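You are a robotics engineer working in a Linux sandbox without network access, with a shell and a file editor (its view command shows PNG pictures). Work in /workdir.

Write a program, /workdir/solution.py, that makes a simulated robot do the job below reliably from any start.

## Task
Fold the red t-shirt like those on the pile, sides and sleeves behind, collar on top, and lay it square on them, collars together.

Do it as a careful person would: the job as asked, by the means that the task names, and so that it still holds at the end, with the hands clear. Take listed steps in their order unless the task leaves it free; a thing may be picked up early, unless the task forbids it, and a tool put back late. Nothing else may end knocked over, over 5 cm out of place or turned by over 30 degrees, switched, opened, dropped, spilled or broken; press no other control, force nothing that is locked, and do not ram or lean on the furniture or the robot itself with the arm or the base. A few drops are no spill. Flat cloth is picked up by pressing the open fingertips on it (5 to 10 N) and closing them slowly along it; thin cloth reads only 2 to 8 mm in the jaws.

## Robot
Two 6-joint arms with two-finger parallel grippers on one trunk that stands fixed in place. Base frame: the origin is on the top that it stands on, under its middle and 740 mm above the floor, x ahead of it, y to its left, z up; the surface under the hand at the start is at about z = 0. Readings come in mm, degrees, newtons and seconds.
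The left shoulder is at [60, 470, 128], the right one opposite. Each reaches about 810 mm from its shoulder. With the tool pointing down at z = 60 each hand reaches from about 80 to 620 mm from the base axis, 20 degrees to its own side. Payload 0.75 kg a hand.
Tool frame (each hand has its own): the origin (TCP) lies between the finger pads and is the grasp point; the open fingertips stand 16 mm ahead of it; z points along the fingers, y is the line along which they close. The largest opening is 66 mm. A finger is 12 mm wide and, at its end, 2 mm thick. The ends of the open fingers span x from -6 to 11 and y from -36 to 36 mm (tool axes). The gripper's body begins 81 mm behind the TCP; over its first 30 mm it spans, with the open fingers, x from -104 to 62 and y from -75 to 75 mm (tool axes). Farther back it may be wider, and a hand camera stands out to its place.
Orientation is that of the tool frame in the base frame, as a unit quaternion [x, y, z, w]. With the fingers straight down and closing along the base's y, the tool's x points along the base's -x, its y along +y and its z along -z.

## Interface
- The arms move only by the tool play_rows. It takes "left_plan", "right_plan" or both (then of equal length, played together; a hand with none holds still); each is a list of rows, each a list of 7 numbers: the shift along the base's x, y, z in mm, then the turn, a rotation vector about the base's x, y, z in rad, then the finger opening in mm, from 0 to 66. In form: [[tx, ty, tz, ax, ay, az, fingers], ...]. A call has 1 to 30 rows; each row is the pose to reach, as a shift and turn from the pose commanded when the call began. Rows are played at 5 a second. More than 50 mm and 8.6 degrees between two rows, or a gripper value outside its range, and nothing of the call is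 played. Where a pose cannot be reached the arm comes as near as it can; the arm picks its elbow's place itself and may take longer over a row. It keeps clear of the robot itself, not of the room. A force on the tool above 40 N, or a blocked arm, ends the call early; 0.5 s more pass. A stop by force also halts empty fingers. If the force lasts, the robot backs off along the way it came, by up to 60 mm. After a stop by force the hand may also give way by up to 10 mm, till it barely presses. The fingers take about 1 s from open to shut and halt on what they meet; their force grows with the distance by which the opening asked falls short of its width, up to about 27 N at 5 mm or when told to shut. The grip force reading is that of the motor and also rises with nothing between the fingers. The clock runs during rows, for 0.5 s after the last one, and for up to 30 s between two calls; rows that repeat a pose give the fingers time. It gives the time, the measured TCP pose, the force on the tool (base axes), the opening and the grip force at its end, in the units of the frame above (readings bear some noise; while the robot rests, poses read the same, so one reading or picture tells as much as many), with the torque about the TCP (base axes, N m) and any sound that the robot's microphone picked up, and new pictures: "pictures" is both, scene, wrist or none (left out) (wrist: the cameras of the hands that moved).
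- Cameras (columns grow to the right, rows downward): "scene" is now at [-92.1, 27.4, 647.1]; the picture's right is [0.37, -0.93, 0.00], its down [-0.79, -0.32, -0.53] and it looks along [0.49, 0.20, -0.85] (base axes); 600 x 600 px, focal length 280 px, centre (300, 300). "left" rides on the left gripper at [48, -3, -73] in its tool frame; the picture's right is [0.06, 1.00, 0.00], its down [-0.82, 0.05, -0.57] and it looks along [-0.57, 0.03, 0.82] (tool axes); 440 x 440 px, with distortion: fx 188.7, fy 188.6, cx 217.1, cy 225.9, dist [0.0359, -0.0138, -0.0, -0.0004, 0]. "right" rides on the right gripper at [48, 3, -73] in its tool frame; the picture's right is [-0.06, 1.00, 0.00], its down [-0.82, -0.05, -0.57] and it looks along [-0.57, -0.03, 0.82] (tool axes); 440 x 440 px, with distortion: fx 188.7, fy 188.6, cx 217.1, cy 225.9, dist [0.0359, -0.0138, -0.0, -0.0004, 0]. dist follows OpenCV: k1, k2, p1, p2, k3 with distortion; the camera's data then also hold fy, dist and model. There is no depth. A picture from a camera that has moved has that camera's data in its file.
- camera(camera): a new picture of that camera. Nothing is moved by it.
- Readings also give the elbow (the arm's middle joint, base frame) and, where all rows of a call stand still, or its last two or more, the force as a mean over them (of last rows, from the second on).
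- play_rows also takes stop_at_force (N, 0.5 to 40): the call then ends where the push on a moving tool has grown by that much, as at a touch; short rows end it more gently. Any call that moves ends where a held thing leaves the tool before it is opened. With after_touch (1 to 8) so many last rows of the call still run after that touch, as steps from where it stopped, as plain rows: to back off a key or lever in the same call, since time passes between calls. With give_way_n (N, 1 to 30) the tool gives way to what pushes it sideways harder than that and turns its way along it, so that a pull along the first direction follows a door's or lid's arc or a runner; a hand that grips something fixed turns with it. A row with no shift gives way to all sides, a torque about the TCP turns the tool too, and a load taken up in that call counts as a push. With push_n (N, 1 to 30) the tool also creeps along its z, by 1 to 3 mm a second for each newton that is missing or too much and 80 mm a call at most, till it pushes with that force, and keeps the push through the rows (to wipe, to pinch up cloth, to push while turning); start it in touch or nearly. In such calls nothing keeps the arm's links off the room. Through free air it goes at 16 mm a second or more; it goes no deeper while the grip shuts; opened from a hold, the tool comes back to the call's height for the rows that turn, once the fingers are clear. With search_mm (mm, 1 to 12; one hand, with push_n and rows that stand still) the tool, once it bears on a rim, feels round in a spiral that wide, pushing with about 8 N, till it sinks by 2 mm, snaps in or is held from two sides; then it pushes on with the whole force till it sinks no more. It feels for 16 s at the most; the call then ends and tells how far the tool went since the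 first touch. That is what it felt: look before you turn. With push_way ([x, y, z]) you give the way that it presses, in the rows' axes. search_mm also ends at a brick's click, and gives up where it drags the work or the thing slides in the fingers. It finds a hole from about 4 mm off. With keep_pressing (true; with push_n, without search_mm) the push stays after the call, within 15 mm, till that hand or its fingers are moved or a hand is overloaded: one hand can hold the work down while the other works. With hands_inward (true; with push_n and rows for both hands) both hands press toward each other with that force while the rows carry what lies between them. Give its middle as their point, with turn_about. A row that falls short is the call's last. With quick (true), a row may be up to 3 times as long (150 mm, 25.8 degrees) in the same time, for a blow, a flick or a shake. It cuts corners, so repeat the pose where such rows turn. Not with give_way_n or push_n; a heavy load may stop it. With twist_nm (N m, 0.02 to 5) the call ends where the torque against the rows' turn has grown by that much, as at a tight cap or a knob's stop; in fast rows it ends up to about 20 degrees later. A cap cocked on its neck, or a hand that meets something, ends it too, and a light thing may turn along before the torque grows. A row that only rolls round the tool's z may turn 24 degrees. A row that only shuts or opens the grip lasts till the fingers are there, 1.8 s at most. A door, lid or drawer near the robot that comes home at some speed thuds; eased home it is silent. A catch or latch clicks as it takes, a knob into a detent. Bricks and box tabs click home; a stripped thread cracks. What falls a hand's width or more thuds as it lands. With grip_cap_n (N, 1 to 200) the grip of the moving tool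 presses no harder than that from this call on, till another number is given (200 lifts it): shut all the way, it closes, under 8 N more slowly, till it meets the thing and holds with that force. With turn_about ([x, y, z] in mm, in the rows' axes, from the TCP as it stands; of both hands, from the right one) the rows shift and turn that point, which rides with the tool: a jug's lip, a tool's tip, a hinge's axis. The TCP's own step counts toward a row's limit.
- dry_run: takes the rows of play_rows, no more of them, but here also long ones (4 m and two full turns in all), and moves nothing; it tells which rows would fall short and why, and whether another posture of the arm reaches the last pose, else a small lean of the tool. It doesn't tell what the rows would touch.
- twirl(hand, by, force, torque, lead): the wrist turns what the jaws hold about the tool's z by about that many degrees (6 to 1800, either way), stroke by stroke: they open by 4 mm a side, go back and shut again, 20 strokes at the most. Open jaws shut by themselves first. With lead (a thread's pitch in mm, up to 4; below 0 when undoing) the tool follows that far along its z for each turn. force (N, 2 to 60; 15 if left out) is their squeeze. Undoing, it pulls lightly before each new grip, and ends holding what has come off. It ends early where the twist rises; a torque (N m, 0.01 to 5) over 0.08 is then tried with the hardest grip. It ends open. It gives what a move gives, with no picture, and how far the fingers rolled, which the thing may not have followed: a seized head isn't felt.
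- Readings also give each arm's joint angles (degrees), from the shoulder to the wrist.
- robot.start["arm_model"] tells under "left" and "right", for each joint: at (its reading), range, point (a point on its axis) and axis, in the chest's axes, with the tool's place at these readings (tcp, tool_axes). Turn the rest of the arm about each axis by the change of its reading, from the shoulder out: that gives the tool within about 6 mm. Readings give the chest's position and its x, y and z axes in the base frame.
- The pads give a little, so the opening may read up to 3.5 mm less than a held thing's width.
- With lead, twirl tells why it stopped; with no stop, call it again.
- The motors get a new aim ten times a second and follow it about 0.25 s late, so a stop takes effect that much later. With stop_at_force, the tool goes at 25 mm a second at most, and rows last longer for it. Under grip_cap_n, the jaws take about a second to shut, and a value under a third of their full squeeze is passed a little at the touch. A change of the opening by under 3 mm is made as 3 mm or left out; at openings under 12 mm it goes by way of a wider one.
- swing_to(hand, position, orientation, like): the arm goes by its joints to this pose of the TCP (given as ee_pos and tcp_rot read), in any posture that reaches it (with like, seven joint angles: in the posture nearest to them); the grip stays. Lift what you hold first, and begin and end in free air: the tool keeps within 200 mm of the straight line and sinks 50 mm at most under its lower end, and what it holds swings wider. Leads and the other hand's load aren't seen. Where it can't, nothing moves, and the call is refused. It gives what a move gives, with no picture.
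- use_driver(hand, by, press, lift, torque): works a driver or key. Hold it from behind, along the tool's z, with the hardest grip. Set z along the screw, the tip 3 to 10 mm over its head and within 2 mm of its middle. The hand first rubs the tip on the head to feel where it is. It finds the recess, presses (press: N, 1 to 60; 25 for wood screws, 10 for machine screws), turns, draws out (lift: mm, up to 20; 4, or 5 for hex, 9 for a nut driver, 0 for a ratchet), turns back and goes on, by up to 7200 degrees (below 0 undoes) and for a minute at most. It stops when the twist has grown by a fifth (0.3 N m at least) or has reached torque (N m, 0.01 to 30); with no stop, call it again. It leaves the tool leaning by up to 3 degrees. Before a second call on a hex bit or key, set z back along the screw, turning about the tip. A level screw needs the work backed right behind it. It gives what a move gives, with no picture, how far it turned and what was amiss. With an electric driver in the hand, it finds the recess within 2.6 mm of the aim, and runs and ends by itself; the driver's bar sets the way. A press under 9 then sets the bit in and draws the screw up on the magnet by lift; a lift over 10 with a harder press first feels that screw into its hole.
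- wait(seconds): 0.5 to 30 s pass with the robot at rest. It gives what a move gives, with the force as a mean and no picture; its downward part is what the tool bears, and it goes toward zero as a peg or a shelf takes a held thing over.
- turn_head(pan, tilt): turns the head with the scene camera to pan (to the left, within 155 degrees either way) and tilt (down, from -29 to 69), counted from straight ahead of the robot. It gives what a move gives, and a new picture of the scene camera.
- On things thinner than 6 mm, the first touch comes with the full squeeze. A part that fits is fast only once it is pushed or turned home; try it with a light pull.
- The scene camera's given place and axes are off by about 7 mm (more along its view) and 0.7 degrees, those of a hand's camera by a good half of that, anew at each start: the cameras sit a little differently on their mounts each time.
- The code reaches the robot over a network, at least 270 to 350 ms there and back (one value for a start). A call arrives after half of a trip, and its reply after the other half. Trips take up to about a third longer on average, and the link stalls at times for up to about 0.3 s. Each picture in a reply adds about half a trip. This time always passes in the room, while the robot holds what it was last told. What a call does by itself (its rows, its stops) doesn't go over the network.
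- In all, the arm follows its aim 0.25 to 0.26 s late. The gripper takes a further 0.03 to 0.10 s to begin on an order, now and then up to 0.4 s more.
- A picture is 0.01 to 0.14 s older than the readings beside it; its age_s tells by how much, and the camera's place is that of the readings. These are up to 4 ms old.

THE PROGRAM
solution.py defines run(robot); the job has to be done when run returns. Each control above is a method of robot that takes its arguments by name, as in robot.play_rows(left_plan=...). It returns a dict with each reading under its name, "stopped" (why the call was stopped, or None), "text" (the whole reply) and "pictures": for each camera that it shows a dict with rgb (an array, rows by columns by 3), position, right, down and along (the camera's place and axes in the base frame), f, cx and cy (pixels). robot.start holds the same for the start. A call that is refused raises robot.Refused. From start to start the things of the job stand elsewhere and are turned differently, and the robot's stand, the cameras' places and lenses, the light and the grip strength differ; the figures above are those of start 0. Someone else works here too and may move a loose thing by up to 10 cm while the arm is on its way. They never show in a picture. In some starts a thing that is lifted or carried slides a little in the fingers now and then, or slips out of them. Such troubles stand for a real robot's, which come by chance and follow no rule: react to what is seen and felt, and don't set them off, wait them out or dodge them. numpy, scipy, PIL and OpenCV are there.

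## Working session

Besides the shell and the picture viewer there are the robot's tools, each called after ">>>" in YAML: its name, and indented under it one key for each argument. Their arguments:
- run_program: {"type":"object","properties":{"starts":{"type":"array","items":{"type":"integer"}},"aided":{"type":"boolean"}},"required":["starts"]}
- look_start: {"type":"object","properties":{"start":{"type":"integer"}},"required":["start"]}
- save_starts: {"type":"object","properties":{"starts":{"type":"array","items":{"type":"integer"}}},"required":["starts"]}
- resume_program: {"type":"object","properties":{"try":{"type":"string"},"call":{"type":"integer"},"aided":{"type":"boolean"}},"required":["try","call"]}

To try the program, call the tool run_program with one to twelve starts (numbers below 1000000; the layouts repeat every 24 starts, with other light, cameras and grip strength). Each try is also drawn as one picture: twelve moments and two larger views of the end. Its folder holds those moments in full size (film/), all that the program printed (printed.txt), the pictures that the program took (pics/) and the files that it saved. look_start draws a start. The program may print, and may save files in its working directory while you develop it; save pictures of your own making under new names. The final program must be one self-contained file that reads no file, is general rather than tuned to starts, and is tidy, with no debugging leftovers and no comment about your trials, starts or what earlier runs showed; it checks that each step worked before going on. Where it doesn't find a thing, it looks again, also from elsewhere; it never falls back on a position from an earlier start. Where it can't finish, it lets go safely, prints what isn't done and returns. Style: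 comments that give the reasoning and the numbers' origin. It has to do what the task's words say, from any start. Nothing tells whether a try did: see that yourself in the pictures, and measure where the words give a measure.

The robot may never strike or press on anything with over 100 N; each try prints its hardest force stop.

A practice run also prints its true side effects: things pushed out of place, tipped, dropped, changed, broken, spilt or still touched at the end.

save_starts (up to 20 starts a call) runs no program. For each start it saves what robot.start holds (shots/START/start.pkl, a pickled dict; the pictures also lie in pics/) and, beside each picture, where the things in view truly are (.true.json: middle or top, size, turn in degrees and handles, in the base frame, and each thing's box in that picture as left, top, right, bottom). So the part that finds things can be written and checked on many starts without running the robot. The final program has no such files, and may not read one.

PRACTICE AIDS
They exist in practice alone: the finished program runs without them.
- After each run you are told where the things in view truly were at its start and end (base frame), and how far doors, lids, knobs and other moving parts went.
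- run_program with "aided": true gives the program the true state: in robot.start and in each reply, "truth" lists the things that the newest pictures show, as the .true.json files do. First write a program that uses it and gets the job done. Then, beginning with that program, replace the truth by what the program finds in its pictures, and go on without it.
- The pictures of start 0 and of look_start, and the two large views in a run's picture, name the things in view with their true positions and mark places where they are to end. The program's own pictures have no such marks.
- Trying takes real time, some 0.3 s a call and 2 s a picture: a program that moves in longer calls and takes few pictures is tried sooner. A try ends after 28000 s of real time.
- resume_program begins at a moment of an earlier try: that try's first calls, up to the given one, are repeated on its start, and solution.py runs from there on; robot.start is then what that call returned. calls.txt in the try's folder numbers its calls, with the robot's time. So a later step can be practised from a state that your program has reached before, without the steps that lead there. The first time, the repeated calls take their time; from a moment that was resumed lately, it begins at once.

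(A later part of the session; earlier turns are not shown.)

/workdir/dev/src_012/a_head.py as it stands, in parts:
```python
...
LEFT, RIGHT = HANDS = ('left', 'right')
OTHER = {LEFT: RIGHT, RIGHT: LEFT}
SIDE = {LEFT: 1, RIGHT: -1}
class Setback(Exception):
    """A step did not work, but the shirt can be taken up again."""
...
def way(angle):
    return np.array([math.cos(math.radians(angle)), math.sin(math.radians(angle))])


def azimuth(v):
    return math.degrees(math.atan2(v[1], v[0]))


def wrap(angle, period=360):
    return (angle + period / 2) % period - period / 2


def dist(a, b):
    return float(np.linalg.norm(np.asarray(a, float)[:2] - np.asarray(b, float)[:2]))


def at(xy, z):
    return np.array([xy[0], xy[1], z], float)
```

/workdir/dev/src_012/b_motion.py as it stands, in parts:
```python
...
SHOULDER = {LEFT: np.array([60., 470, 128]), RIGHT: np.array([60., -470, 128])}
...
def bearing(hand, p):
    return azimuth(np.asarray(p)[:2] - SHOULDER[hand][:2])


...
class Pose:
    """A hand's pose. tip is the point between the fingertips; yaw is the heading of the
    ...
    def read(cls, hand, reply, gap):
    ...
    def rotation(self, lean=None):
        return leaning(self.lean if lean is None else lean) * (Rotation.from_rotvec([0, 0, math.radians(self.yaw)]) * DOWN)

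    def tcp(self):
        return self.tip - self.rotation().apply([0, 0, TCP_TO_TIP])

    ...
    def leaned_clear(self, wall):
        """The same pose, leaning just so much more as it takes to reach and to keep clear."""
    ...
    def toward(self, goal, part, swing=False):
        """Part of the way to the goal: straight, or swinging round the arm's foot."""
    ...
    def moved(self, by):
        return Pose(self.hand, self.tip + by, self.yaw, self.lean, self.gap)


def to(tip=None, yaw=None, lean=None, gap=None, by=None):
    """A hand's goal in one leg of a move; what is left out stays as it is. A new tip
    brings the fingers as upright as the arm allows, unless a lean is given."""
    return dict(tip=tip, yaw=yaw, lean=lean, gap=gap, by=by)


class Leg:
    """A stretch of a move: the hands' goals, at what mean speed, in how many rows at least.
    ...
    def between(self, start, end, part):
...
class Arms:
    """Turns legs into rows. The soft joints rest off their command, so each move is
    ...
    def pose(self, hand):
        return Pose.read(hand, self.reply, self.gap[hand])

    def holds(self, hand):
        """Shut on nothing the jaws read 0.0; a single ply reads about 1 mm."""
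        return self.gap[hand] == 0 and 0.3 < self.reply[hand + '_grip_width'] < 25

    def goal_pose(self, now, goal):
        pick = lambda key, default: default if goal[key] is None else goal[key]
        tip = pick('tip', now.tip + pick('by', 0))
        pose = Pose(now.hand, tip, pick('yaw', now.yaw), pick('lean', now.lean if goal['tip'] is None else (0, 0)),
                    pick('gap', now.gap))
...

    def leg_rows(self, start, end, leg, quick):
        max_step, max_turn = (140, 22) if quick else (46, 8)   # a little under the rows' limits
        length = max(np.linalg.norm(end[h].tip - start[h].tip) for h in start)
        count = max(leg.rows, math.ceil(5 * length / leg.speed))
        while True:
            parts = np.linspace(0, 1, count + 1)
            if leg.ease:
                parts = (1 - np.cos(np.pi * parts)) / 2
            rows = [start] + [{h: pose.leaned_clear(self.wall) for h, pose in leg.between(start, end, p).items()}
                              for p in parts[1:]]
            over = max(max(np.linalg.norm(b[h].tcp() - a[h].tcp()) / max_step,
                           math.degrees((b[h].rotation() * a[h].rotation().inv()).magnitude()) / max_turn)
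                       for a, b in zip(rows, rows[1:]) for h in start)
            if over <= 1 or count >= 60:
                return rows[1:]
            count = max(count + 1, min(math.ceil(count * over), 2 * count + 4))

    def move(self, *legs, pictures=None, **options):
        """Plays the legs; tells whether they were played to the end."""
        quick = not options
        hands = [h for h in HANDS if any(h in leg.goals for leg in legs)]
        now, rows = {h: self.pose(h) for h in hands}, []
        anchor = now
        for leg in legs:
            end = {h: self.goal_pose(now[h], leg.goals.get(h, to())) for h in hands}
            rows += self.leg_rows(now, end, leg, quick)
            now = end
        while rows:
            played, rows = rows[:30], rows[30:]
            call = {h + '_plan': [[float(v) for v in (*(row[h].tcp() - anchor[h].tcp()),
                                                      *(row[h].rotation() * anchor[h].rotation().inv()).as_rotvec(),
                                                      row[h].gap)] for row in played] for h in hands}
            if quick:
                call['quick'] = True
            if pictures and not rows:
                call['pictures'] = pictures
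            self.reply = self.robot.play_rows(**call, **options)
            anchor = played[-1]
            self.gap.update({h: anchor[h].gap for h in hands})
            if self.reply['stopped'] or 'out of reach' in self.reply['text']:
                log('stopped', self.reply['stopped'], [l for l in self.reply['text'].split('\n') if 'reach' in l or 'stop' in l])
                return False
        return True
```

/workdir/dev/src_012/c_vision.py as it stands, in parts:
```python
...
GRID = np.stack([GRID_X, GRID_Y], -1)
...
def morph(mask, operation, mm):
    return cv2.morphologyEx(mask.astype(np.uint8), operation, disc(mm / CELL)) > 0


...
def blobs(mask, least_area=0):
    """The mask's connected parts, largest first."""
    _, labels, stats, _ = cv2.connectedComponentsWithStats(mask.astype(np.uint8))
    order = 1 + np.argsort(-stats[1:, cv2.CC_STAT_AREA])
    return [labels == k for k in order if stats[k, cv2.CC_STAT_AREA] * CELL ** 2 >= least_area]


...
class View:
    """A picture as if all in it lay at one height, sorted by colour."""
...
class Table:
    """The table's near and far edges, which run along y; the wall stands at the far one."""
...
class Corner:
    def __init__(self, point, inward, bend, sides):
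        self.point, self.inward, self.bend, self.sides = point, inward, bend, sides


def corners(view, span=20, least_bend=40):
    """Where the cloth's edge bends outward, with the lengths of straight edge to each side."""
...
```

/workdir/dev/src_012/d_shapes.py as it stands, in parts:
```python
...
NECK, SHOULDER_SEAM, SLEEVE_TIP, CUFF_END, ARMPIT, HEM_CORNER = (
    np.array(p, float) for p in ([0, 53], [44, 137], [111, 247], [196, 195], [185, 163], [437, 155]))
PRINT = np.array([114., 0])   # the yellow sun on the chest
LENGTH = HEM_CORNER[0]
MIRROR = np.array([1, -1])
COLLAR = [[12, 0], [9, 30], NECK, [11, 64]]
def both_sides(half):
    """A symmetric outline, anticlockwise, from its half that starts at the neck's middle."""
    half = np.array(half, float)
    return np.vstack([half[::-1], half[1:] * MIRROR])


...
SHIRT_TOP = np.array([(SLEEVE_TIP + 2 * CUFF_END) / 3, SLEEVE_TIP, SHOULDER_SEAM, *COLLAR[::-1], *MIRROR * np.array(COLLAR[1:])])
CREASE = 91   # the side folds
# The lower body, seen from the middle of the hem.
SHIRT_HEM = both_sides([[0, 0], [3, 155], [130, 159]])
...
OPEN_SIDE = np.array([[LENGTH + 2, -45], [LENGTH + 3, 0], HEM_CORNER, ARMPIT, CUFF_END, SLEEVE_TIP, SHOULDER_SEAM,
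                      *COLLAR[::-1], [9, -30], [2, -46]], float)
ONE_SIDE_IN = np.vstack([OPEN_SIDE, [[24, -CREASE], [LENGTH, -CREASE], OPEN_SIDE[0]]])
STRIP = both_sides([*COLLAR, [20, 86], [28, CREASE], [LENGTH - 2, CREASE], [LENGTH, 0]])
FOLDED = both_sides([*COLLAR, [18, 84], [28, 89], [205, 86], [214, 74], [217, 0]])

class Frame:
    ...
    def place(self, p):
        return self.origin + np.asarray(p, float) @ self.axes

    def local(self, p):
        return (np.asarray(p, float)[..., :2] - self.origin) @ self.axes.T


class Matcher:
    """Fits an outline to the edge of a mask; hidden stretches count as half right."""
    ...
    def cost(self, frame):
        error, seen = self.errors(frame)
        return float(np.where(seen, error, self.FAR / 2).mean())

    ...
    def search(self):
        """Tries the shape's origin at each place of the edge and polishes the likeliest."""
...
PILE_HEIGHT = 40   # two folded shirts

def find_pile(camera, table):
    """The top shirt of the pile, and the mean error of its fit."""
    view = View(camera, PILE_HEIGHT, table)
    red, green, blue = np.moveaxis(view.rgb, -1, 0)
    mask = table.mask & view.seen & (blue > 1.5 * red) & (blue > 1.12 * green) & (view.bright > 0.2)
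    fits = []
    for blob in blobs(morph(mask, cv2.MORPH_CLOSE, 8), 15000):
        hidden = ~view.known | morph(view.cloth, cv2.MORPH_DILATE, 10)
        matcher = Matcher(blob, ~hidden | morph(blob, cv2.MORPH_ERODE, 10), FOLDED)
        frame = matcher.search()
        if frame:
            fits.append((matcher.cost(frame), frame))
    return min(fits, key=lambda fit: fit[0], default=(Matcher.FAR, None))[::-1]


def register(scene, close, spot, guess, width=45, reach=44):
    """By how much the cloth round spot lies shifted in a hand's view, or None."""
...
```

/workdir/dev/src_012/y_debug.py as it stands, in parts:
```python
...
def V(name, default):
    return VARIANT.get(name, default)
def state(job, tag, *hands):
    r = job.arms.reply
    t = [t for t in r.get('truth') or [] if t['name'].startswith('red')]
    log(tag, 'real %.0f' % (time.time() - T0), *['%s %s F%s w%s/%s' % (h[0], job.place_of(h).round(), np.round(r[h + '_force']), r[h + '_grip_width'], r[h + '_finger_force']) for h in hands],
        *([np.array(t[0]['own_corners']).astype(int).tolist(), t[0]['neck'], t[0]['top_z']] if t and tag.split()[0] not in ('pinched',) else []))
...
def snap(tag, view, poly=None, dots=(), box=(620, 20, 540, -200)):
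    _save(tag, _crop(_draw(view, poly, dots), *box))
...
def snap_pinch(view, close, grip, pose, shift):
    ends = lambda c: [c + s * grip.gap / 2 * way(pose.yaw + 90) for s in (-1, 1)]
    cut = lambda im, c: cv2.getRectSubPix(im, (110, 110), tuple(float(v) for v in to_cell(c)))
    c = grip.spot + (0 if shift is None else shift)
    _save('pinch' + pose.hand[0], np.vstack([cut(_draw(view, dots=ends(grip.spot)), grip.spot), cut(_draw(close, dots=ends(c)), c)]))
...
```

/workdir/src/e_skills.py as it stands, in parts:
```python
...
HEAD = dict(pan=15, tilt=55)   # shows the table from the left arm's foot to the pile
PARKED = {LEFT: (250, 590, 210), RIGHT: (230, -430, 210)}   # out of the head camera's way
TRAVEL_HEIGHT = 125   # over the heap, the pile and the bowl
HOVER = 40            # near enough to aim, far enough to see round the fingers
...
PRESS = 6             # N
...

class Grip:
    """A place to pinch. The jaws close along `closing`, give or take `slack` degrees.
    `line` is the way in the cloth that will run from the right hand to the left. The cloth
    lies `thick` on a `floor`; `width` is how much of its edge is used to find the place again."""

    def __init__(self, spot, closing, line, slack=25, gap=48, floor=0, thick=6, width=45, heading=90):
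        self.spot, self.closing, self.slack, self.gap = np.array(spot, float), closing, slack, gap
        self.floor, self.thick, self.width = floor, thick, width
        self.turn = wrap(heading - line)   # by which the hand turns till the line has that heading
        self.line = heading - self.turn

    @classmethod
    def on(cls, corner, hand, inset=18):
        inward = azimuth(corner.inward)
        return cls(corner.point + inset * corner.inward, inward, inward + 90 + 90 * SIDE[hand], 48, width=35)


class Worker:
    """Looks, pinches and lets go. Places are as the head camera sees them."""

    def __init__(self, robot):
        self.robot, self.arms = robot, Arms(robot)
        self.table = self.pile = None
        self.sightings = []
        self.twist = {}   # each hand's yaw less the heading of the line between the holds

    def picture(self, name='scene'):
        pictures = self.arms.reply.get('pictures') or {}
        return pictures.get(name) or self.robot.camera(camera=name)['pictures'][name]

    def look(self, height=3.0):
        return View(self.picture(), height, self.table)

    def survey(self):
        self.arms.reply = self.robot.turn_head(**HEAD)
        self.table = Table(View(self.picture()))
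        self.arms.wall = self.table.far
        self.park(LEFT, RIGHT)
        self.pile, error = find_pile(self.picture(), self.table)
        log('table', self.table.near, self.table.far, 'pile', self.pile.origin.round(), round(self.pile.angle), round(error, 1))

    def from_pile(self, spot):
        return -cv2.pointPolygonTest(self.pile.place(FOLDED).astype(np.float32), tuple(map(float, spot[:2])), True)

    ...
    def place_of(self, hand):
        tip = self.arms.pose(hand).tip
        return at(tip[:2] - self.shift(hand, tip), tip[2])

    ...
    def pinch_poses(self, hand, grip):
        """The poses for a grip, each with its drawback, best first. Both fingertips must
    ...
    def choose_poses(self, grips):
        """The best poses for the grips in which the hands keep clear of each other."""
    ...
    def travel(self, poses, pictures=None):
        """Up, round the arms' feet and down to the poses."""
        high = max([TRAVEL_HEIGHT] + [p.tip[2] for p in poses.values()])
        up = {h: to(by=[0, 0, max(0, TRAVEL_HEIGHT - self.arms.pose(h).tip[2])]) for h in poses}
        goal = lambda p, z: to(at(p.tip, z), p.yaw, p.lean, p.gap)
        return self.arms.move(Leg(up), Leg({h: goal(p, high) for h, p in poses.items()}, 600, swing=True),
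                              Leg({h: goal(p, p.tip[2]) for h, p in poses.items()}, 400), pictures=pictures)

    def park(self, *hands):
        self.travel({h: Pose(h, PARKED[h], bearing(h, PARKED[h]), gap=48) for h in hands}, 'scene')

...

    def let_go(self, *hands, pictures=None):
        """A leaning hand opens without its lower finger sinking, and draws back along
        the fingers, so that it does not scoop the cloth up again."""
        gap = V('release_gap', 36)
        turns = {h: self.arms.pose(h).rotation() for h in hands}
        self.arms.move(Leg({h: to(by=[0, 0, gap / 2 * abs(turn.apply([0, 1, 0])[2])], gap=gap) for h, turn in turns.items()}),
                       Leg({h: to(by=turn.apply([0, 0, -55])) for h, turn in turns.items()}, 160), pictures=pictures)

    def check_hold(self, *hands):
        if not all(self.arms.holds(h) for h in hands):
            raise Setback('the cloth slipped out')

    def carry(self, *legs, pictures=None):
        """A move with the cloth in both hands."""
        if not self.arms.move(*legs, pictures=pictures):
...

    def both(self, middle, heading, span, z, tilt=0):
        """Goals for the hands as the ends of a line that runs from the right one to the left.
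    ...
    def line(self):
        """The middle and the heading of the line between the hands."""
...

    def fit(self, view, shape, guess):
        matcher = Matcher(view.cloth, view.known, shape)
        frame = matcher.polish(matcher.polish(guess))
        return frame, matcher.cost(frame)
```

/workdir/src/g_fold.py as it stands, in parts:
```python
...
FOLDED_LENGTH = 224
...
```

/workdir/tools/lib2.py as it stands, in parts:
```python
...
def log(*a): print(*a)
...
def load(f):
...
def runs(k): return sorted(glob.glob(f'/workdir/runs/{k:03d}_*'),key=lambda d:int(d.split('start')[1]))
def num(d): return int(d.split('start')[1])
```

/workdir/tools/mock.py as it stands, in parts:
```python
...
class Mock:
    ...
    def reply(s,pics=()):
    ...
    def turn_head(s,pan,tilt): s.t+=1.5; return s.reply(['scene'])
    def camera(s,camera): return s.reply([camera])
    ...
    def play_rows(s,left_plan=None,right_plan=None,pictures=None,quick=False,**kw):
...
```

View /workdir/out/a.png

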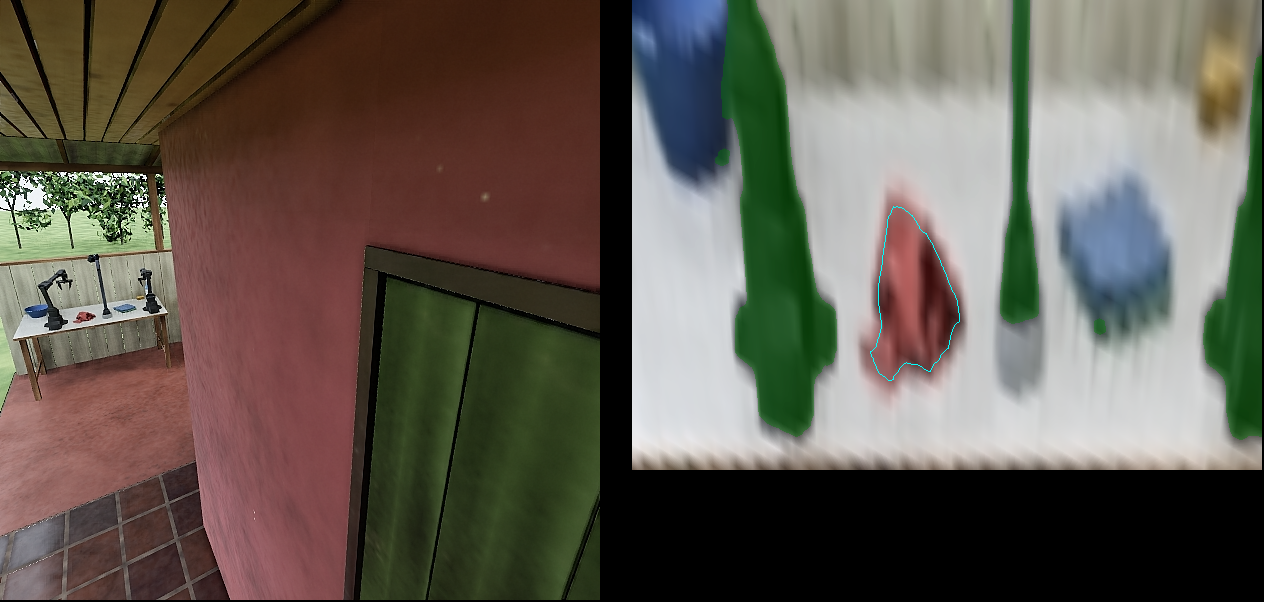

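```bash
cd /workdir && grep -h ' table ' runs/012_*/log.txt | awk '{print $NF}' | tr '\n' ' ' && python3 - <<'E'
p='src/b_motion.py'; s=open(p).read()
old=s[s.index("    def leg_rows(self"):s.index("    def move(self")]
new='''    def leg_rows(self, start, end, leg, quick):
        max_step, max_turn = (140, 22) if quick else (46, 8)   # a little under the rows' limits

        def steps(a, b):
            turn = lambda h: math.degrees((b[h].rotation() * a[h].rotation().inv()).magnitude())
            return math.ceil(max(max(np.linalg.norm(b[h].tcp() - a[h].tcp()) / max_step, turn(h) / max_turn,
                                     abs(b[h].yaw - a[h].yaw) / max_turn, 1) for h in a))
        length = max(np.linalg.norm(end[h].tip - start[h].tip) for h in start)
        parts = np.linspace(0, 1, 1 + max(leg.rows, math.ceil(5 * length / leg.speed), steps(start, end)))[1:]
        rows = [start]
        for part in (1 - np.cos(np.pi * parts)) / 2 if leg.ease else parts:
            last, row = rows[-1], {h: p.leaned_clear(self.wall) for h, p in leg.between(start, end, part).items()}
            count = steps(last, row)
            rows += [{h: last[h].toward(row[h], k / count) for h in row} for k in range(1, count + 1)]
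        return rows[1:]

'''
s=s.replace(old,new)
s=s.replace("""            self.reply = self.robot.play_rows(**call, **options)
""","""            try:
                self.reply = self.robot.play_rows(**call, **options)
            except self.robot.Refused:
                log('REFUSED')
                return False
""")
s=s.replace("""        return self.gap[hand] == 0 and 0.3 < self.reply[hand + '_grip_width'] < 25
""","""        return self.gap[hand] == 0 and 0.3 < self.reply[hand + '_grip_width'] < 25

    def holds_both_plies(self, hand):
        \"\"\"A pleat of one ply reads about 2 mm, of front and back 3 mm; more in a light grip.\"\"\"
        return self.reply[hand + '_grip_width'] > (2.65 if self.reply[hand + '_finger_force'] > 12 else 3.25)
""").replace("Shut on nothing the jaws read 0.0; a single ply reads about 1 mm.","Shut on nothing the jaws read 0.0; on cloth, 1 mm and more.")
open(p,'w').write(s)

p='src/d_shapes.py'; s=open(p).read()
s=s.replace("CREASE = 91   # the side folds\n","""# The side folds run from 90 mm at the shoulders, the pile's half width, to 78 mm at the hem:
# so the hem hides under the top half, and its flaps are wide enough not to spring open.
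SHOULDER_CREASE, HEM_CREASE = 90, 78
""")
s=s.replace("[[24, -CREASE], [LENGTH, -CREASE], OPEN_SIDE[0]]","[[24, -SHOULDER_CREASE], [LENGTH, -HEM_CREASE], OPEN_SIDE[0]]")
s=s.replace("[20, 86], [28, CREASE], [LENGTH - 2, CREASE], [LENGTH, 0]","[20, 86], [28, SHOULDER_CREASE], [LENGTH - 2, HEM_CREASE], [LENGTH, 0]")
s=s.replace("FOLDED = both_sides([*COLLAR, [18, 84], [28, 89], [205, 86], [214, 74], [217, 0]])","""FOLDED_LENGTH, FOLDED_WIDTH = 217, 178
FOLDED = both_sides([*COLLAR, [18, 84], [28, 89], [205, 86], [214, 74], [FOLDED_LENGTH, 0]])""")
open(p,'w').write(s)

p='src/e_skills.py'; s=open(p).read()
old=s[s.index("class Grip:"):s.index("    def from_pile")]
new='''class Grip:
    """A place to pinch. The jaws close along `closing`, give or take `slack` degrees.
    `line` is the way in the cloth that will run from the right hand to the left, along
    `heading`. The cloth lies `thick` on a `floor`. `width` is how much of its edge is used
    to find the place again. A new try goes farther `inward`."""

    def __init__(self, spot, closing, line, inward, slack=20, gap=40, floor=0, thick=6, width=45, heading=90,
                 both_plies=False):
        self.spot, self.closing, self.slack, self.gap = np.array(spot, float), closing, slack, gap
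        self.inward, self.floor, self.thick, self.width, self.both_plies = way(inward), floor, thick, width, both_plies
        self.turn = wrap(heading - line)
        self.line = heading - self.turn

    @classmethod
    def on(cls, corner, hand, floor=0):
        inward = azimuth(corner.inward)
        inset = 45 if floor else 18   # on the pile, no fingertip may go down beside the shirt
        return cls(corner.point + inset * corner.inward, inward, inward + 90 + 90 * SIDE[hand], inward,
                   slack=48, gap=48, floor=floor, thick=16 if floor else 6, width=35)


class Worker:
    """Looks, pinches and lets go. Places are as the head camera sees them."""

    def __init__(self, robot):
        self.robot, self.arms = robot, Arms(robot)
        self.table = self.pile = None
        self.sightings = []
        self.twist = {}   # each hand's yaw less the heading of the line between the holds

    def picture(self, name='scene'):
        pictures = self.arms.reply.get('pictures') or {}
        return pictures.get(name) or self.robot.camera(camera=name)['pictures'][name]

    def look(self, height=3.0):
        return View(self.picture(), height, self.table)

    def look_for(self, what, find):
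        """What `find` makes of a picture; the head turns elsewhere till it makes something."""
        found = find(self.picture())
        if not found:
            for pan, tilt in OTHER_HEAD_POSES:
                found = found or find(self.robot.turn_head(pan=pan, tilt=tilt)['pictures']['scene'])
            self.arms.reply = self.robot.turn_head(**HEAD)
        if not found:
            raise Setback(what + ' is nowhere to be seen')
        return found

    def survey(self):
        self.arms.reply = self.robot.turn_head(**HEAD)
        self.table = Table(View(self.picture()))
        self.arms.wall = self.table.far
        self.stand_back()
        self.pile = self.look_for('the pile', lambda camera: find_pile(camera, self.table, 5))
        log('table', self.table.near, self.table.far, 'pile', self.pile.origin.round(), round(self.pile.angle))

'''
s=s.replace(old,new)
s=s.replace("PARKED = {","OTHER_HEAD_POSES = (15, 55), (-20, 62), (50, 58), (10, 69)\nPARKED = {")
old=s[s.index("    def park(self"):s.index("    def let_go(self")]
new='''    def stand_back(self):
        """Parks the empty hands, and sees whether the pile is still where it was."""
        for _ in range(2):
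            if self.travel({h: Pose(h, PARKED[h], bearing(h, PARKED[h]), gap=48) for h in HANDS}, 'scene'):
                break
        self.pile = find_pile(self.picture(), self.table, 2.5) or self.pile

    def pinch(self, view, grips, tries=3):
        """Pinches the cloth of the view with each hand that has a grip, one after the other."""
        poses = self.choose_poses(grips)
        if not poses:
            log('no poses', {h: (g.spot.round().tolist(), round(g.closing), round(g.turn), round(self.from_pile(g.spot)), sorted({round(p.yaw) for _, p in self.pinch_poses(h, g)})) for h, g in grips.items()})
            raise Setback('the hands cannot reach the cloth')
        hover = {h: p.moved([0, 0, HOVER + grips[h].thick - 6]) for h, p in poses.items()}
        if not self.travel(hover, 'wrist'):
            raise Setback('the way to the cloth was not free')
        for hand, grip in grips.items():
            for again in range(tries):
                if again:
                    self.let_go(hand)
                    grip.spot += 5 * grip.inward
                self.press_and_shut(view, grip, poses[hand], PRESS + 1.5 * again)
                if self.arms.holds(hand) and (not grip.both_plies or self.arms.holds_both_plies(hand)):
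                    break
            if not self.arms.holds(hand):
                raise Setback('the fingers shut on nothing')
            self.twist[hand] = poses[hand].yaw - grip.line

    def press_and_shut(self, view, grip, pose, force):
        hand = pose.hand
        close = View(self.picture(hand), grip.floor + grip.thick / 2, self.table)
        shift = register(view, close, grip.spot, self.shift(hand, grip.spot), grip.width)
        log('pinch', hand, grip.spot.round(), 'closing', round(grip.closing), 'yaw', round(pose.yaw), pose.lean.round(), 'guess', self.shift(hand, grip.spot).round(), 'shift', None if shift is None else shift.round())
        snap_pinch(view, close, grip, pose, shift)
        if shift is None:
            raise Setback('the cloth is not where it was seen')
        self.sightings.append((hand, grip.spot.copy(), shift))
        above = lambda z: Leg({hand: to(at(grip.spot + shift, grip.floor + grip.thick / 2 + z), pose.yaw, pose.lean, grip.gap)})
        # The last millimetres are left to the creep of push_n, so that the tips land softly.
        self.arms.move(above(26), above(17), above(11), Leg(rows=6), Leg({hand: to(gap=0)}), Leg(),
                       push_n=force, push_way=[0, 0, -1])
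        state(self, 'pinched', hand)
        if V('firm', 0) and self.arms.holds(hand) and self.arms.reply[hand + '_finger_force'] < 14: self.arms.move(Leg({hand: to(by=[0, 0, 3], gap=0)}, rows=2), grip_cap_n=V('firm', 0)); state(self, 'pinched firm', hand)

'''
s=s.replace(old,new)
s=s.replace("def let_go(self, *hands, pictures=None):","def let_go(self, *hands):").replace("for h, turn in turns.items()}, 160), pictures=pictures)","for h, turn in turns.items()}, 160))")
s=s.replace("        gap = V('release_gap', 36)\n","        gap = 36\n")
s=s.replace("""    def check_hold(self""","""    def put_down(self):
        \"\"\"After a setback: lowers what still hangs to the free middle of the table, and lets go.\"\"\"
        carriers = [h for h in HANDS if self.arms.holds(h) and self.place_of(h)[2] > 110]
        self.let_go(*(h for h in HANDS if h not in carriers[:1]))
        for hand in carriers[:1]:
            other = OTHER[hand]
            self.travel({other: Pose(other, PARKED[other], bearing(other, PARKED[other]), gap=48)})
            self.arms.move(Leg({hand: to([300, 110, 470])}, 250), Leg({hand: to([330, 220, 70])}, 250))
            self.let_go(hand)
        self.stand_back()

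    def check_hold(self""")
s=s[:s.index("    def fit(self, view")].rstrip()+"\n"
open(p,'w').write(s)

p='src/d_shapes.py'; s=open(p).read()
s=s.replace('''def find_pile(camera, table):
    """The top shirt of the pile, and the mean error of its fit."""''','''def find_pile(camera, table, max_error):
    """The frame of the pile's top shirt, or None."""''')
s=s.replace("""    return min(fits, key=lambda fit: fit[0], default=(Matcher.FAR, None))[::-1]
""","""    error, frame = min(fits, key=lambda fit: fit[0], default=(Matcher.FAR, None))
    return frame if error < max_error else None
""")
open(p,'w').write(s)
E
cat > src/f_spread.py <<'E'


# ---------------------------------------------------------------- spreading the shirt

def best_corners(view):
    """The likeliest true corners of the shirt. A cuff shows as a straight 100 mm between two
    corners; its upper one is the sharper and has the longer edge beside it."""
    found = corners(view)
    ranked = []
    for before, corner, after in zip(found[-1:] + found[:-1], found, found[1:] + found[:1]):
        score = min(corner.bend, 90) + 0.3 * min(*corner.sides, 60)
        for mate, side in ((before, 0), (after, 1)):
            span = dist(corner.point, mate.point)
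            if 84 < span < 112 and corner.sides[side] > 0.85 * span and min(corner.bend, mate.bend) > 50:
                score += 60 + 0.2 * min(corner.sides[1 - side], 50)
        ranked.append((score, corner))
    return [corner for _, corner in sorted(ranked, key=lambda pair: -pair[0])]


def find_top(view, sides, max_error):
    """The shirt's frame if the collar and a shoulder with its sleeve lie open, and which one."""
    fits = []
    for side in sides:
        matcher = Matcher(view.cloth, view.known, (SHIRT_TOP * [1, side])[::side])
        frame = matcher.search()
        if frame:
            fits.append((matcher.cost(frame), side, frame))
    error, side, frame = min(fits, key=lambda fit: fit[0], default=(Matcher.FAR, 0, None))
    if frame: log('top', frame.origin.round(), round(frame.angle), side, round(error, 1)); snap('top', view, frame.place(SHIRT_TOP * [1, side]))
    return (frame, side) if error < max_error else (None, 0)


def find_hem(view):
    """The frame of the hem if it lies open on the near side, else None."""
    matcher = Matcher(view.cloth, view.known, SHIRT_HEM)
    frame = matcher.search()
    if frame: log('hem', frame.origin.round(), round(frame.angle), round(matcher.cost(frame), 1)); snap('hem', view, frame.place(SHIRT_HEM))
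    return frame if frame and abs(frame.angle) < 25 and matcher.cost(frame) < 3.4 else None


def find_print(view):
    """The middle of the sun on the chest if at least half of it shows (4000 mm^2 in all)."""
    suns = blobs(morph(view.yellow & view.cloth, cv2.MORPH_CLOSE, 6), 2000)
    return GRID[suns[0]].mean(0) if suns else None


def sleeve_tip(frame, side):
    return Corner(frame.place(SLEEVE_TIP * [1, side]), np.array([0.23, -0.97 * side]) @ frame.axes)


def beside_left_foot(x):
    """How far left the left hand can work at this x: 195 mm from its arm's foot."""
    return SHOULDER[LEFT][1] - math.sqrt(max(0, 195 ** 2 - (x - SHOULDER[LEFT][0]) ** 2))


# The first side is held at the ends of its crease, a little outside it, as the fold rolls in.
HEM_HOLD, SHOULDER_HOLD = np.array([LENGTH - 18, -HEM_CREASE - 3]), np.array([50, -SHOULDER_CREASE - 7])


class Spreader(Worker):
    def take_first(self, view, hand, found, tries=2, floor=0):
        """Pinches the first of these corners that the hand can reach."""
        grips = (Grip.on(corner, hand, floor) for corner in found)
        grip = next((grip for grip in grips if self.choose_poses({hand: grip})), None)
        if grip is None:
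            raise Setback('no corner of the shirt is within reach')
        self.pinch(view, {hand: grip}, tries)

    def take_any_corner(self):
        def with_corners(camera):
            view = View(camera, table=self.table)
            return view if corners(view) else None
        view, floor = self.look_for('the red shirt', with_corners), 0
        if self.from_pile(GRID[view.cloth].mean(0)) < 0:
            view, floor = View(view.camera, PILE_HEIGHT + 10, self.table), PILE_HEIGHT
        found = best_corners(view)
        # After a pinch that failed, the next corner gets its turn.
        first = self.failed_starts % max(1, len(found))
        self.failed_starts += 1
        self.take_first(view, LEFT, found[first:] + found[:first], 1, floor)
        self.failed_starts = 0

    def trail(self):
        """Hangs the shirt from the left hand, so that it untangles, and trails it out over
        the table; the right hand takes the tip, where the farthest corner comes to lie."""
        pile = self.pile.place(FOLDED).max(0)
        x, y = max(310, min(self.table.far - 200, pile[0] + 60)), max(-20, pile[1] + 30)
        yaw = wrap(self.twist[LEFT] + 90, 180) - 55
        self.arms.move(Leg({LEFT: to(by=[0, 0, 130])}, 300),
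                       Leg({LEFT: to([260, 220, 440], yaw + 30)}, 400, swing=True),
                       Leg({LEFT: to([x, y, 560], yaw)}, 300), Leg(rows=2),
                       Leg({LEFT: to([x, y + 25, 460])}, 200),
                       Leg({LEFT: to([(2 * x + 275) / 3, y + 170, 420], yaw + 20)}, 300),
                       Leg({LEFT: to([(x + 550) / 3, 380, 250])}, 300),
                       Leg({LEFT: to([275, 480, 130])}, 250), pictures='scene')
        state(self, 'trailed', LEFT)
        self.check_hold(LEFT)
        self.twist[LEFT] = -90
        view, held = self.look(), self.place_of(LEFT)
        snap('trail', view)
        # The other sleeve tends to fall on the far side of the tip.
        tips = sorted(corners(view), key=lambda c: -dist(c.point, held) - 0.5 * c.point[0])
        self.take_first(view, RIGHT, [c for c in tips if dist(c.point, held) > 280])

    def hang(self, middle, span, heading=90, height=400):
        """Lifts the line between the hands and brings it there."""
        here, first = self.line()
        slack = min(span, self.span()) - 10
        self.carry(Leg(self.both(here, first, slack, [max(self.place_of(h)[2] + 40, 150) for h in HANDS]), 200),
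                   Leg(self.both((2 * here + middle) / 3, (2 * first + heading) / 3, slack, 330), 280, taut=True),
                   Leg(self.both(middle, heading, span, height), 220, taut=True), Leg(rows=2))

    def lay_away(self, span):
        """Lays the hanging shirt down away from the robot, so that its lowest part lies near."""
        y = np.clip(self.pile.place(FOLDED)[:, 1].max() + 215, 135, 200)
        near = 190 + max(0, y - 160)
        far = min(near + 275, self.table.far - 65)
        self.hang(np.array([near, y]), span)
        self.carry(Leg(self.both([near, y], 90, span, 345), 150), Leg(self.both([far - 25, y], 90, span, 120), 250),
                   Leg(self.both([far, y], 90, span, 80), 150), pictures='scene')
        state(self, 'away %.0f' % span, LEFT, RIGHT)

    def lay_toward(self, span):
        """Lays it down toward the robot. The right hand stays well above the pile."""
        far = min(self.table.far - 60, 530)
        near = np.clip(self.table.far - 390, 130, 210)
        y = beside_left_foot(near) - span / 2
        self.hang(np.array([far - 30, y]), span)
        self.carry(Leg(self.both([far, y], 90, span, 350), 150), Leg(self.both([near + 30, y], 90, span, [80, 115]), 250),
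                   Leg(self.both([near, y], 90, span, [40, 85]), 150), pictures='scene')
        state(self, 'toward %.0f' % span, LEFT, RIGHT)

    def open_hem(self):
        """Lays the shirt out and takes its lowest corner, till it has hung by both sleeves."""
        span = self.span() + 35
        for _ in range(5):
            self.lay_away(min(span, 435))
            view = self.look()
            hem = find_hem(view)
            if hem:
                return view, hem
            top, side = find_top(view, (1, -1), 2.9)
            hand, found = RIGHT, sorted(corners(view), key=lambda c: c.point[0])[:2]
            if top:
                found = [sleeve_tip(top, side)]
                hand = min(HANDS, key=lambda h: dist(self.place_of(h), found[0].point))
            self.let_go(hand)
            self.take_first(view, hand, found)
            span = 435 if top else self.span() + 45
        raise Setback('the shirt did not open')

    def open_top(self):
        """Held by a sleeve and the hem's other end, the shirt lays its free shoulder out flat.
        Gives its frame, and whether the chest is up."""
        for span in (425, 440, 410):
            self.lay_toward(span)
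            view = self.look()
            sun = find_print(view)
            top, _ = find_top(view, [1], 3 if sun is None else 4.5)
            if top and (sun is None or dist(top.local(sun), PRINT) < 25):
                return view, top, sun is not None
        raise Setback('the collar did not come to lie open')

    def take_crease(self, view, hand, spot, axis, skew=0):
        """Moves the hand's hold to an end of the crease; axis runs from hem to collar."""
        self.let_go(hand)
        inward = axis + 180 * (hand == LEFT)
        self.pinch(view, {hand: Grip(spot, axis + 90 + skew, axis, inward, width=65, both_plies=True)})

    def spread(self):
        """From any heap to a hold by both ends of one side's crease, pinched from the chest's side."""
        self.take_any_corner()
        for _ in range(3):
            self.trail()
            view, hem = self.open_hem()
            self.take_crease(view, RIGHT, hem.place([LENGTH - HEM_HOLD[0], HEM_HOLD[1]]), hem.angle)
            view, top, chest_up = self.open_top()
            if chest_up:
                # The jaws follow the shoulder's slope, so that both tips are well on the cloth.
                return self.take_crease(view, LEFT, top.place(SHOULDER_HOLD * MIRROR), top.angle + 180, skew=-12)
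            # With the other sleeve in the left hand it will come out the other way up.
            log('WRONG WAY UP')
            self.let_go(LEFT, RIGHT)
            self.stand_back()
            self.take_first(self.look(), LEFT, [sleeve_tip(top, 1)])
        raise Setback('the shirt did not turn over')
E
sed -i 's/def __init__(self, point, inward, bend, sides):/def __init__(self, point, inward, bend=90, sides=(0, 0)):/' src/c_vision.py
sed -i 's/        self.sightings = \[\]/        self.sightings, self.failed_starts = [], 0/' src/e_skills.py
python3 - <<'E'
exec(open('/workdir/tools/lib2.py').read())
for d in runs(12):
    fs=sorted(glob.glob(d+'/pics/*scene.png')); T=Table(View(load(fs[0]))); out=[]
    for f in fs:
        v=View(load(f),3,T); b=blobs(morph(v.yellow&v.cloth,cv2.MORPH_CLOSE,6),100)
        if b: out.append(int(b[0].sum()*4))
    print(num(d),out)
E
```

```text
1.2 2.5 0.9 1.2 1.6 1.3 1.3 1.2 1.3 2.0 1.4 1.1 0 [592, 584, 580, 3632, 3728, 4304, 4352, 2712, 832]
1 [340, 628, 632, 912, 1732, 2792, 1452, 3096]
3 [400, 492, 492, 2928, 2904, 3396]
4 [488, 568, 648, 2228, 3040]
6 [612, 664, 668, 4604, 3964]
7 [680, 704, 720, 676, 4116, 3900]
8 [644, 712, 700, 3504, 3124, 4156, 4080, 4276]
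9 [748, 760, 772, 4144]
10 [776, 768, 772, 1836, 720, 3088, 3464]
13 [684, 724, 720, 1924, 932, 3940]
16 [712, 808, 812, 3024, 4480, 7336, 3120]
17 [608, 580, 568, 1404, 2732, 2220, 2260, 3964, 2188]
```

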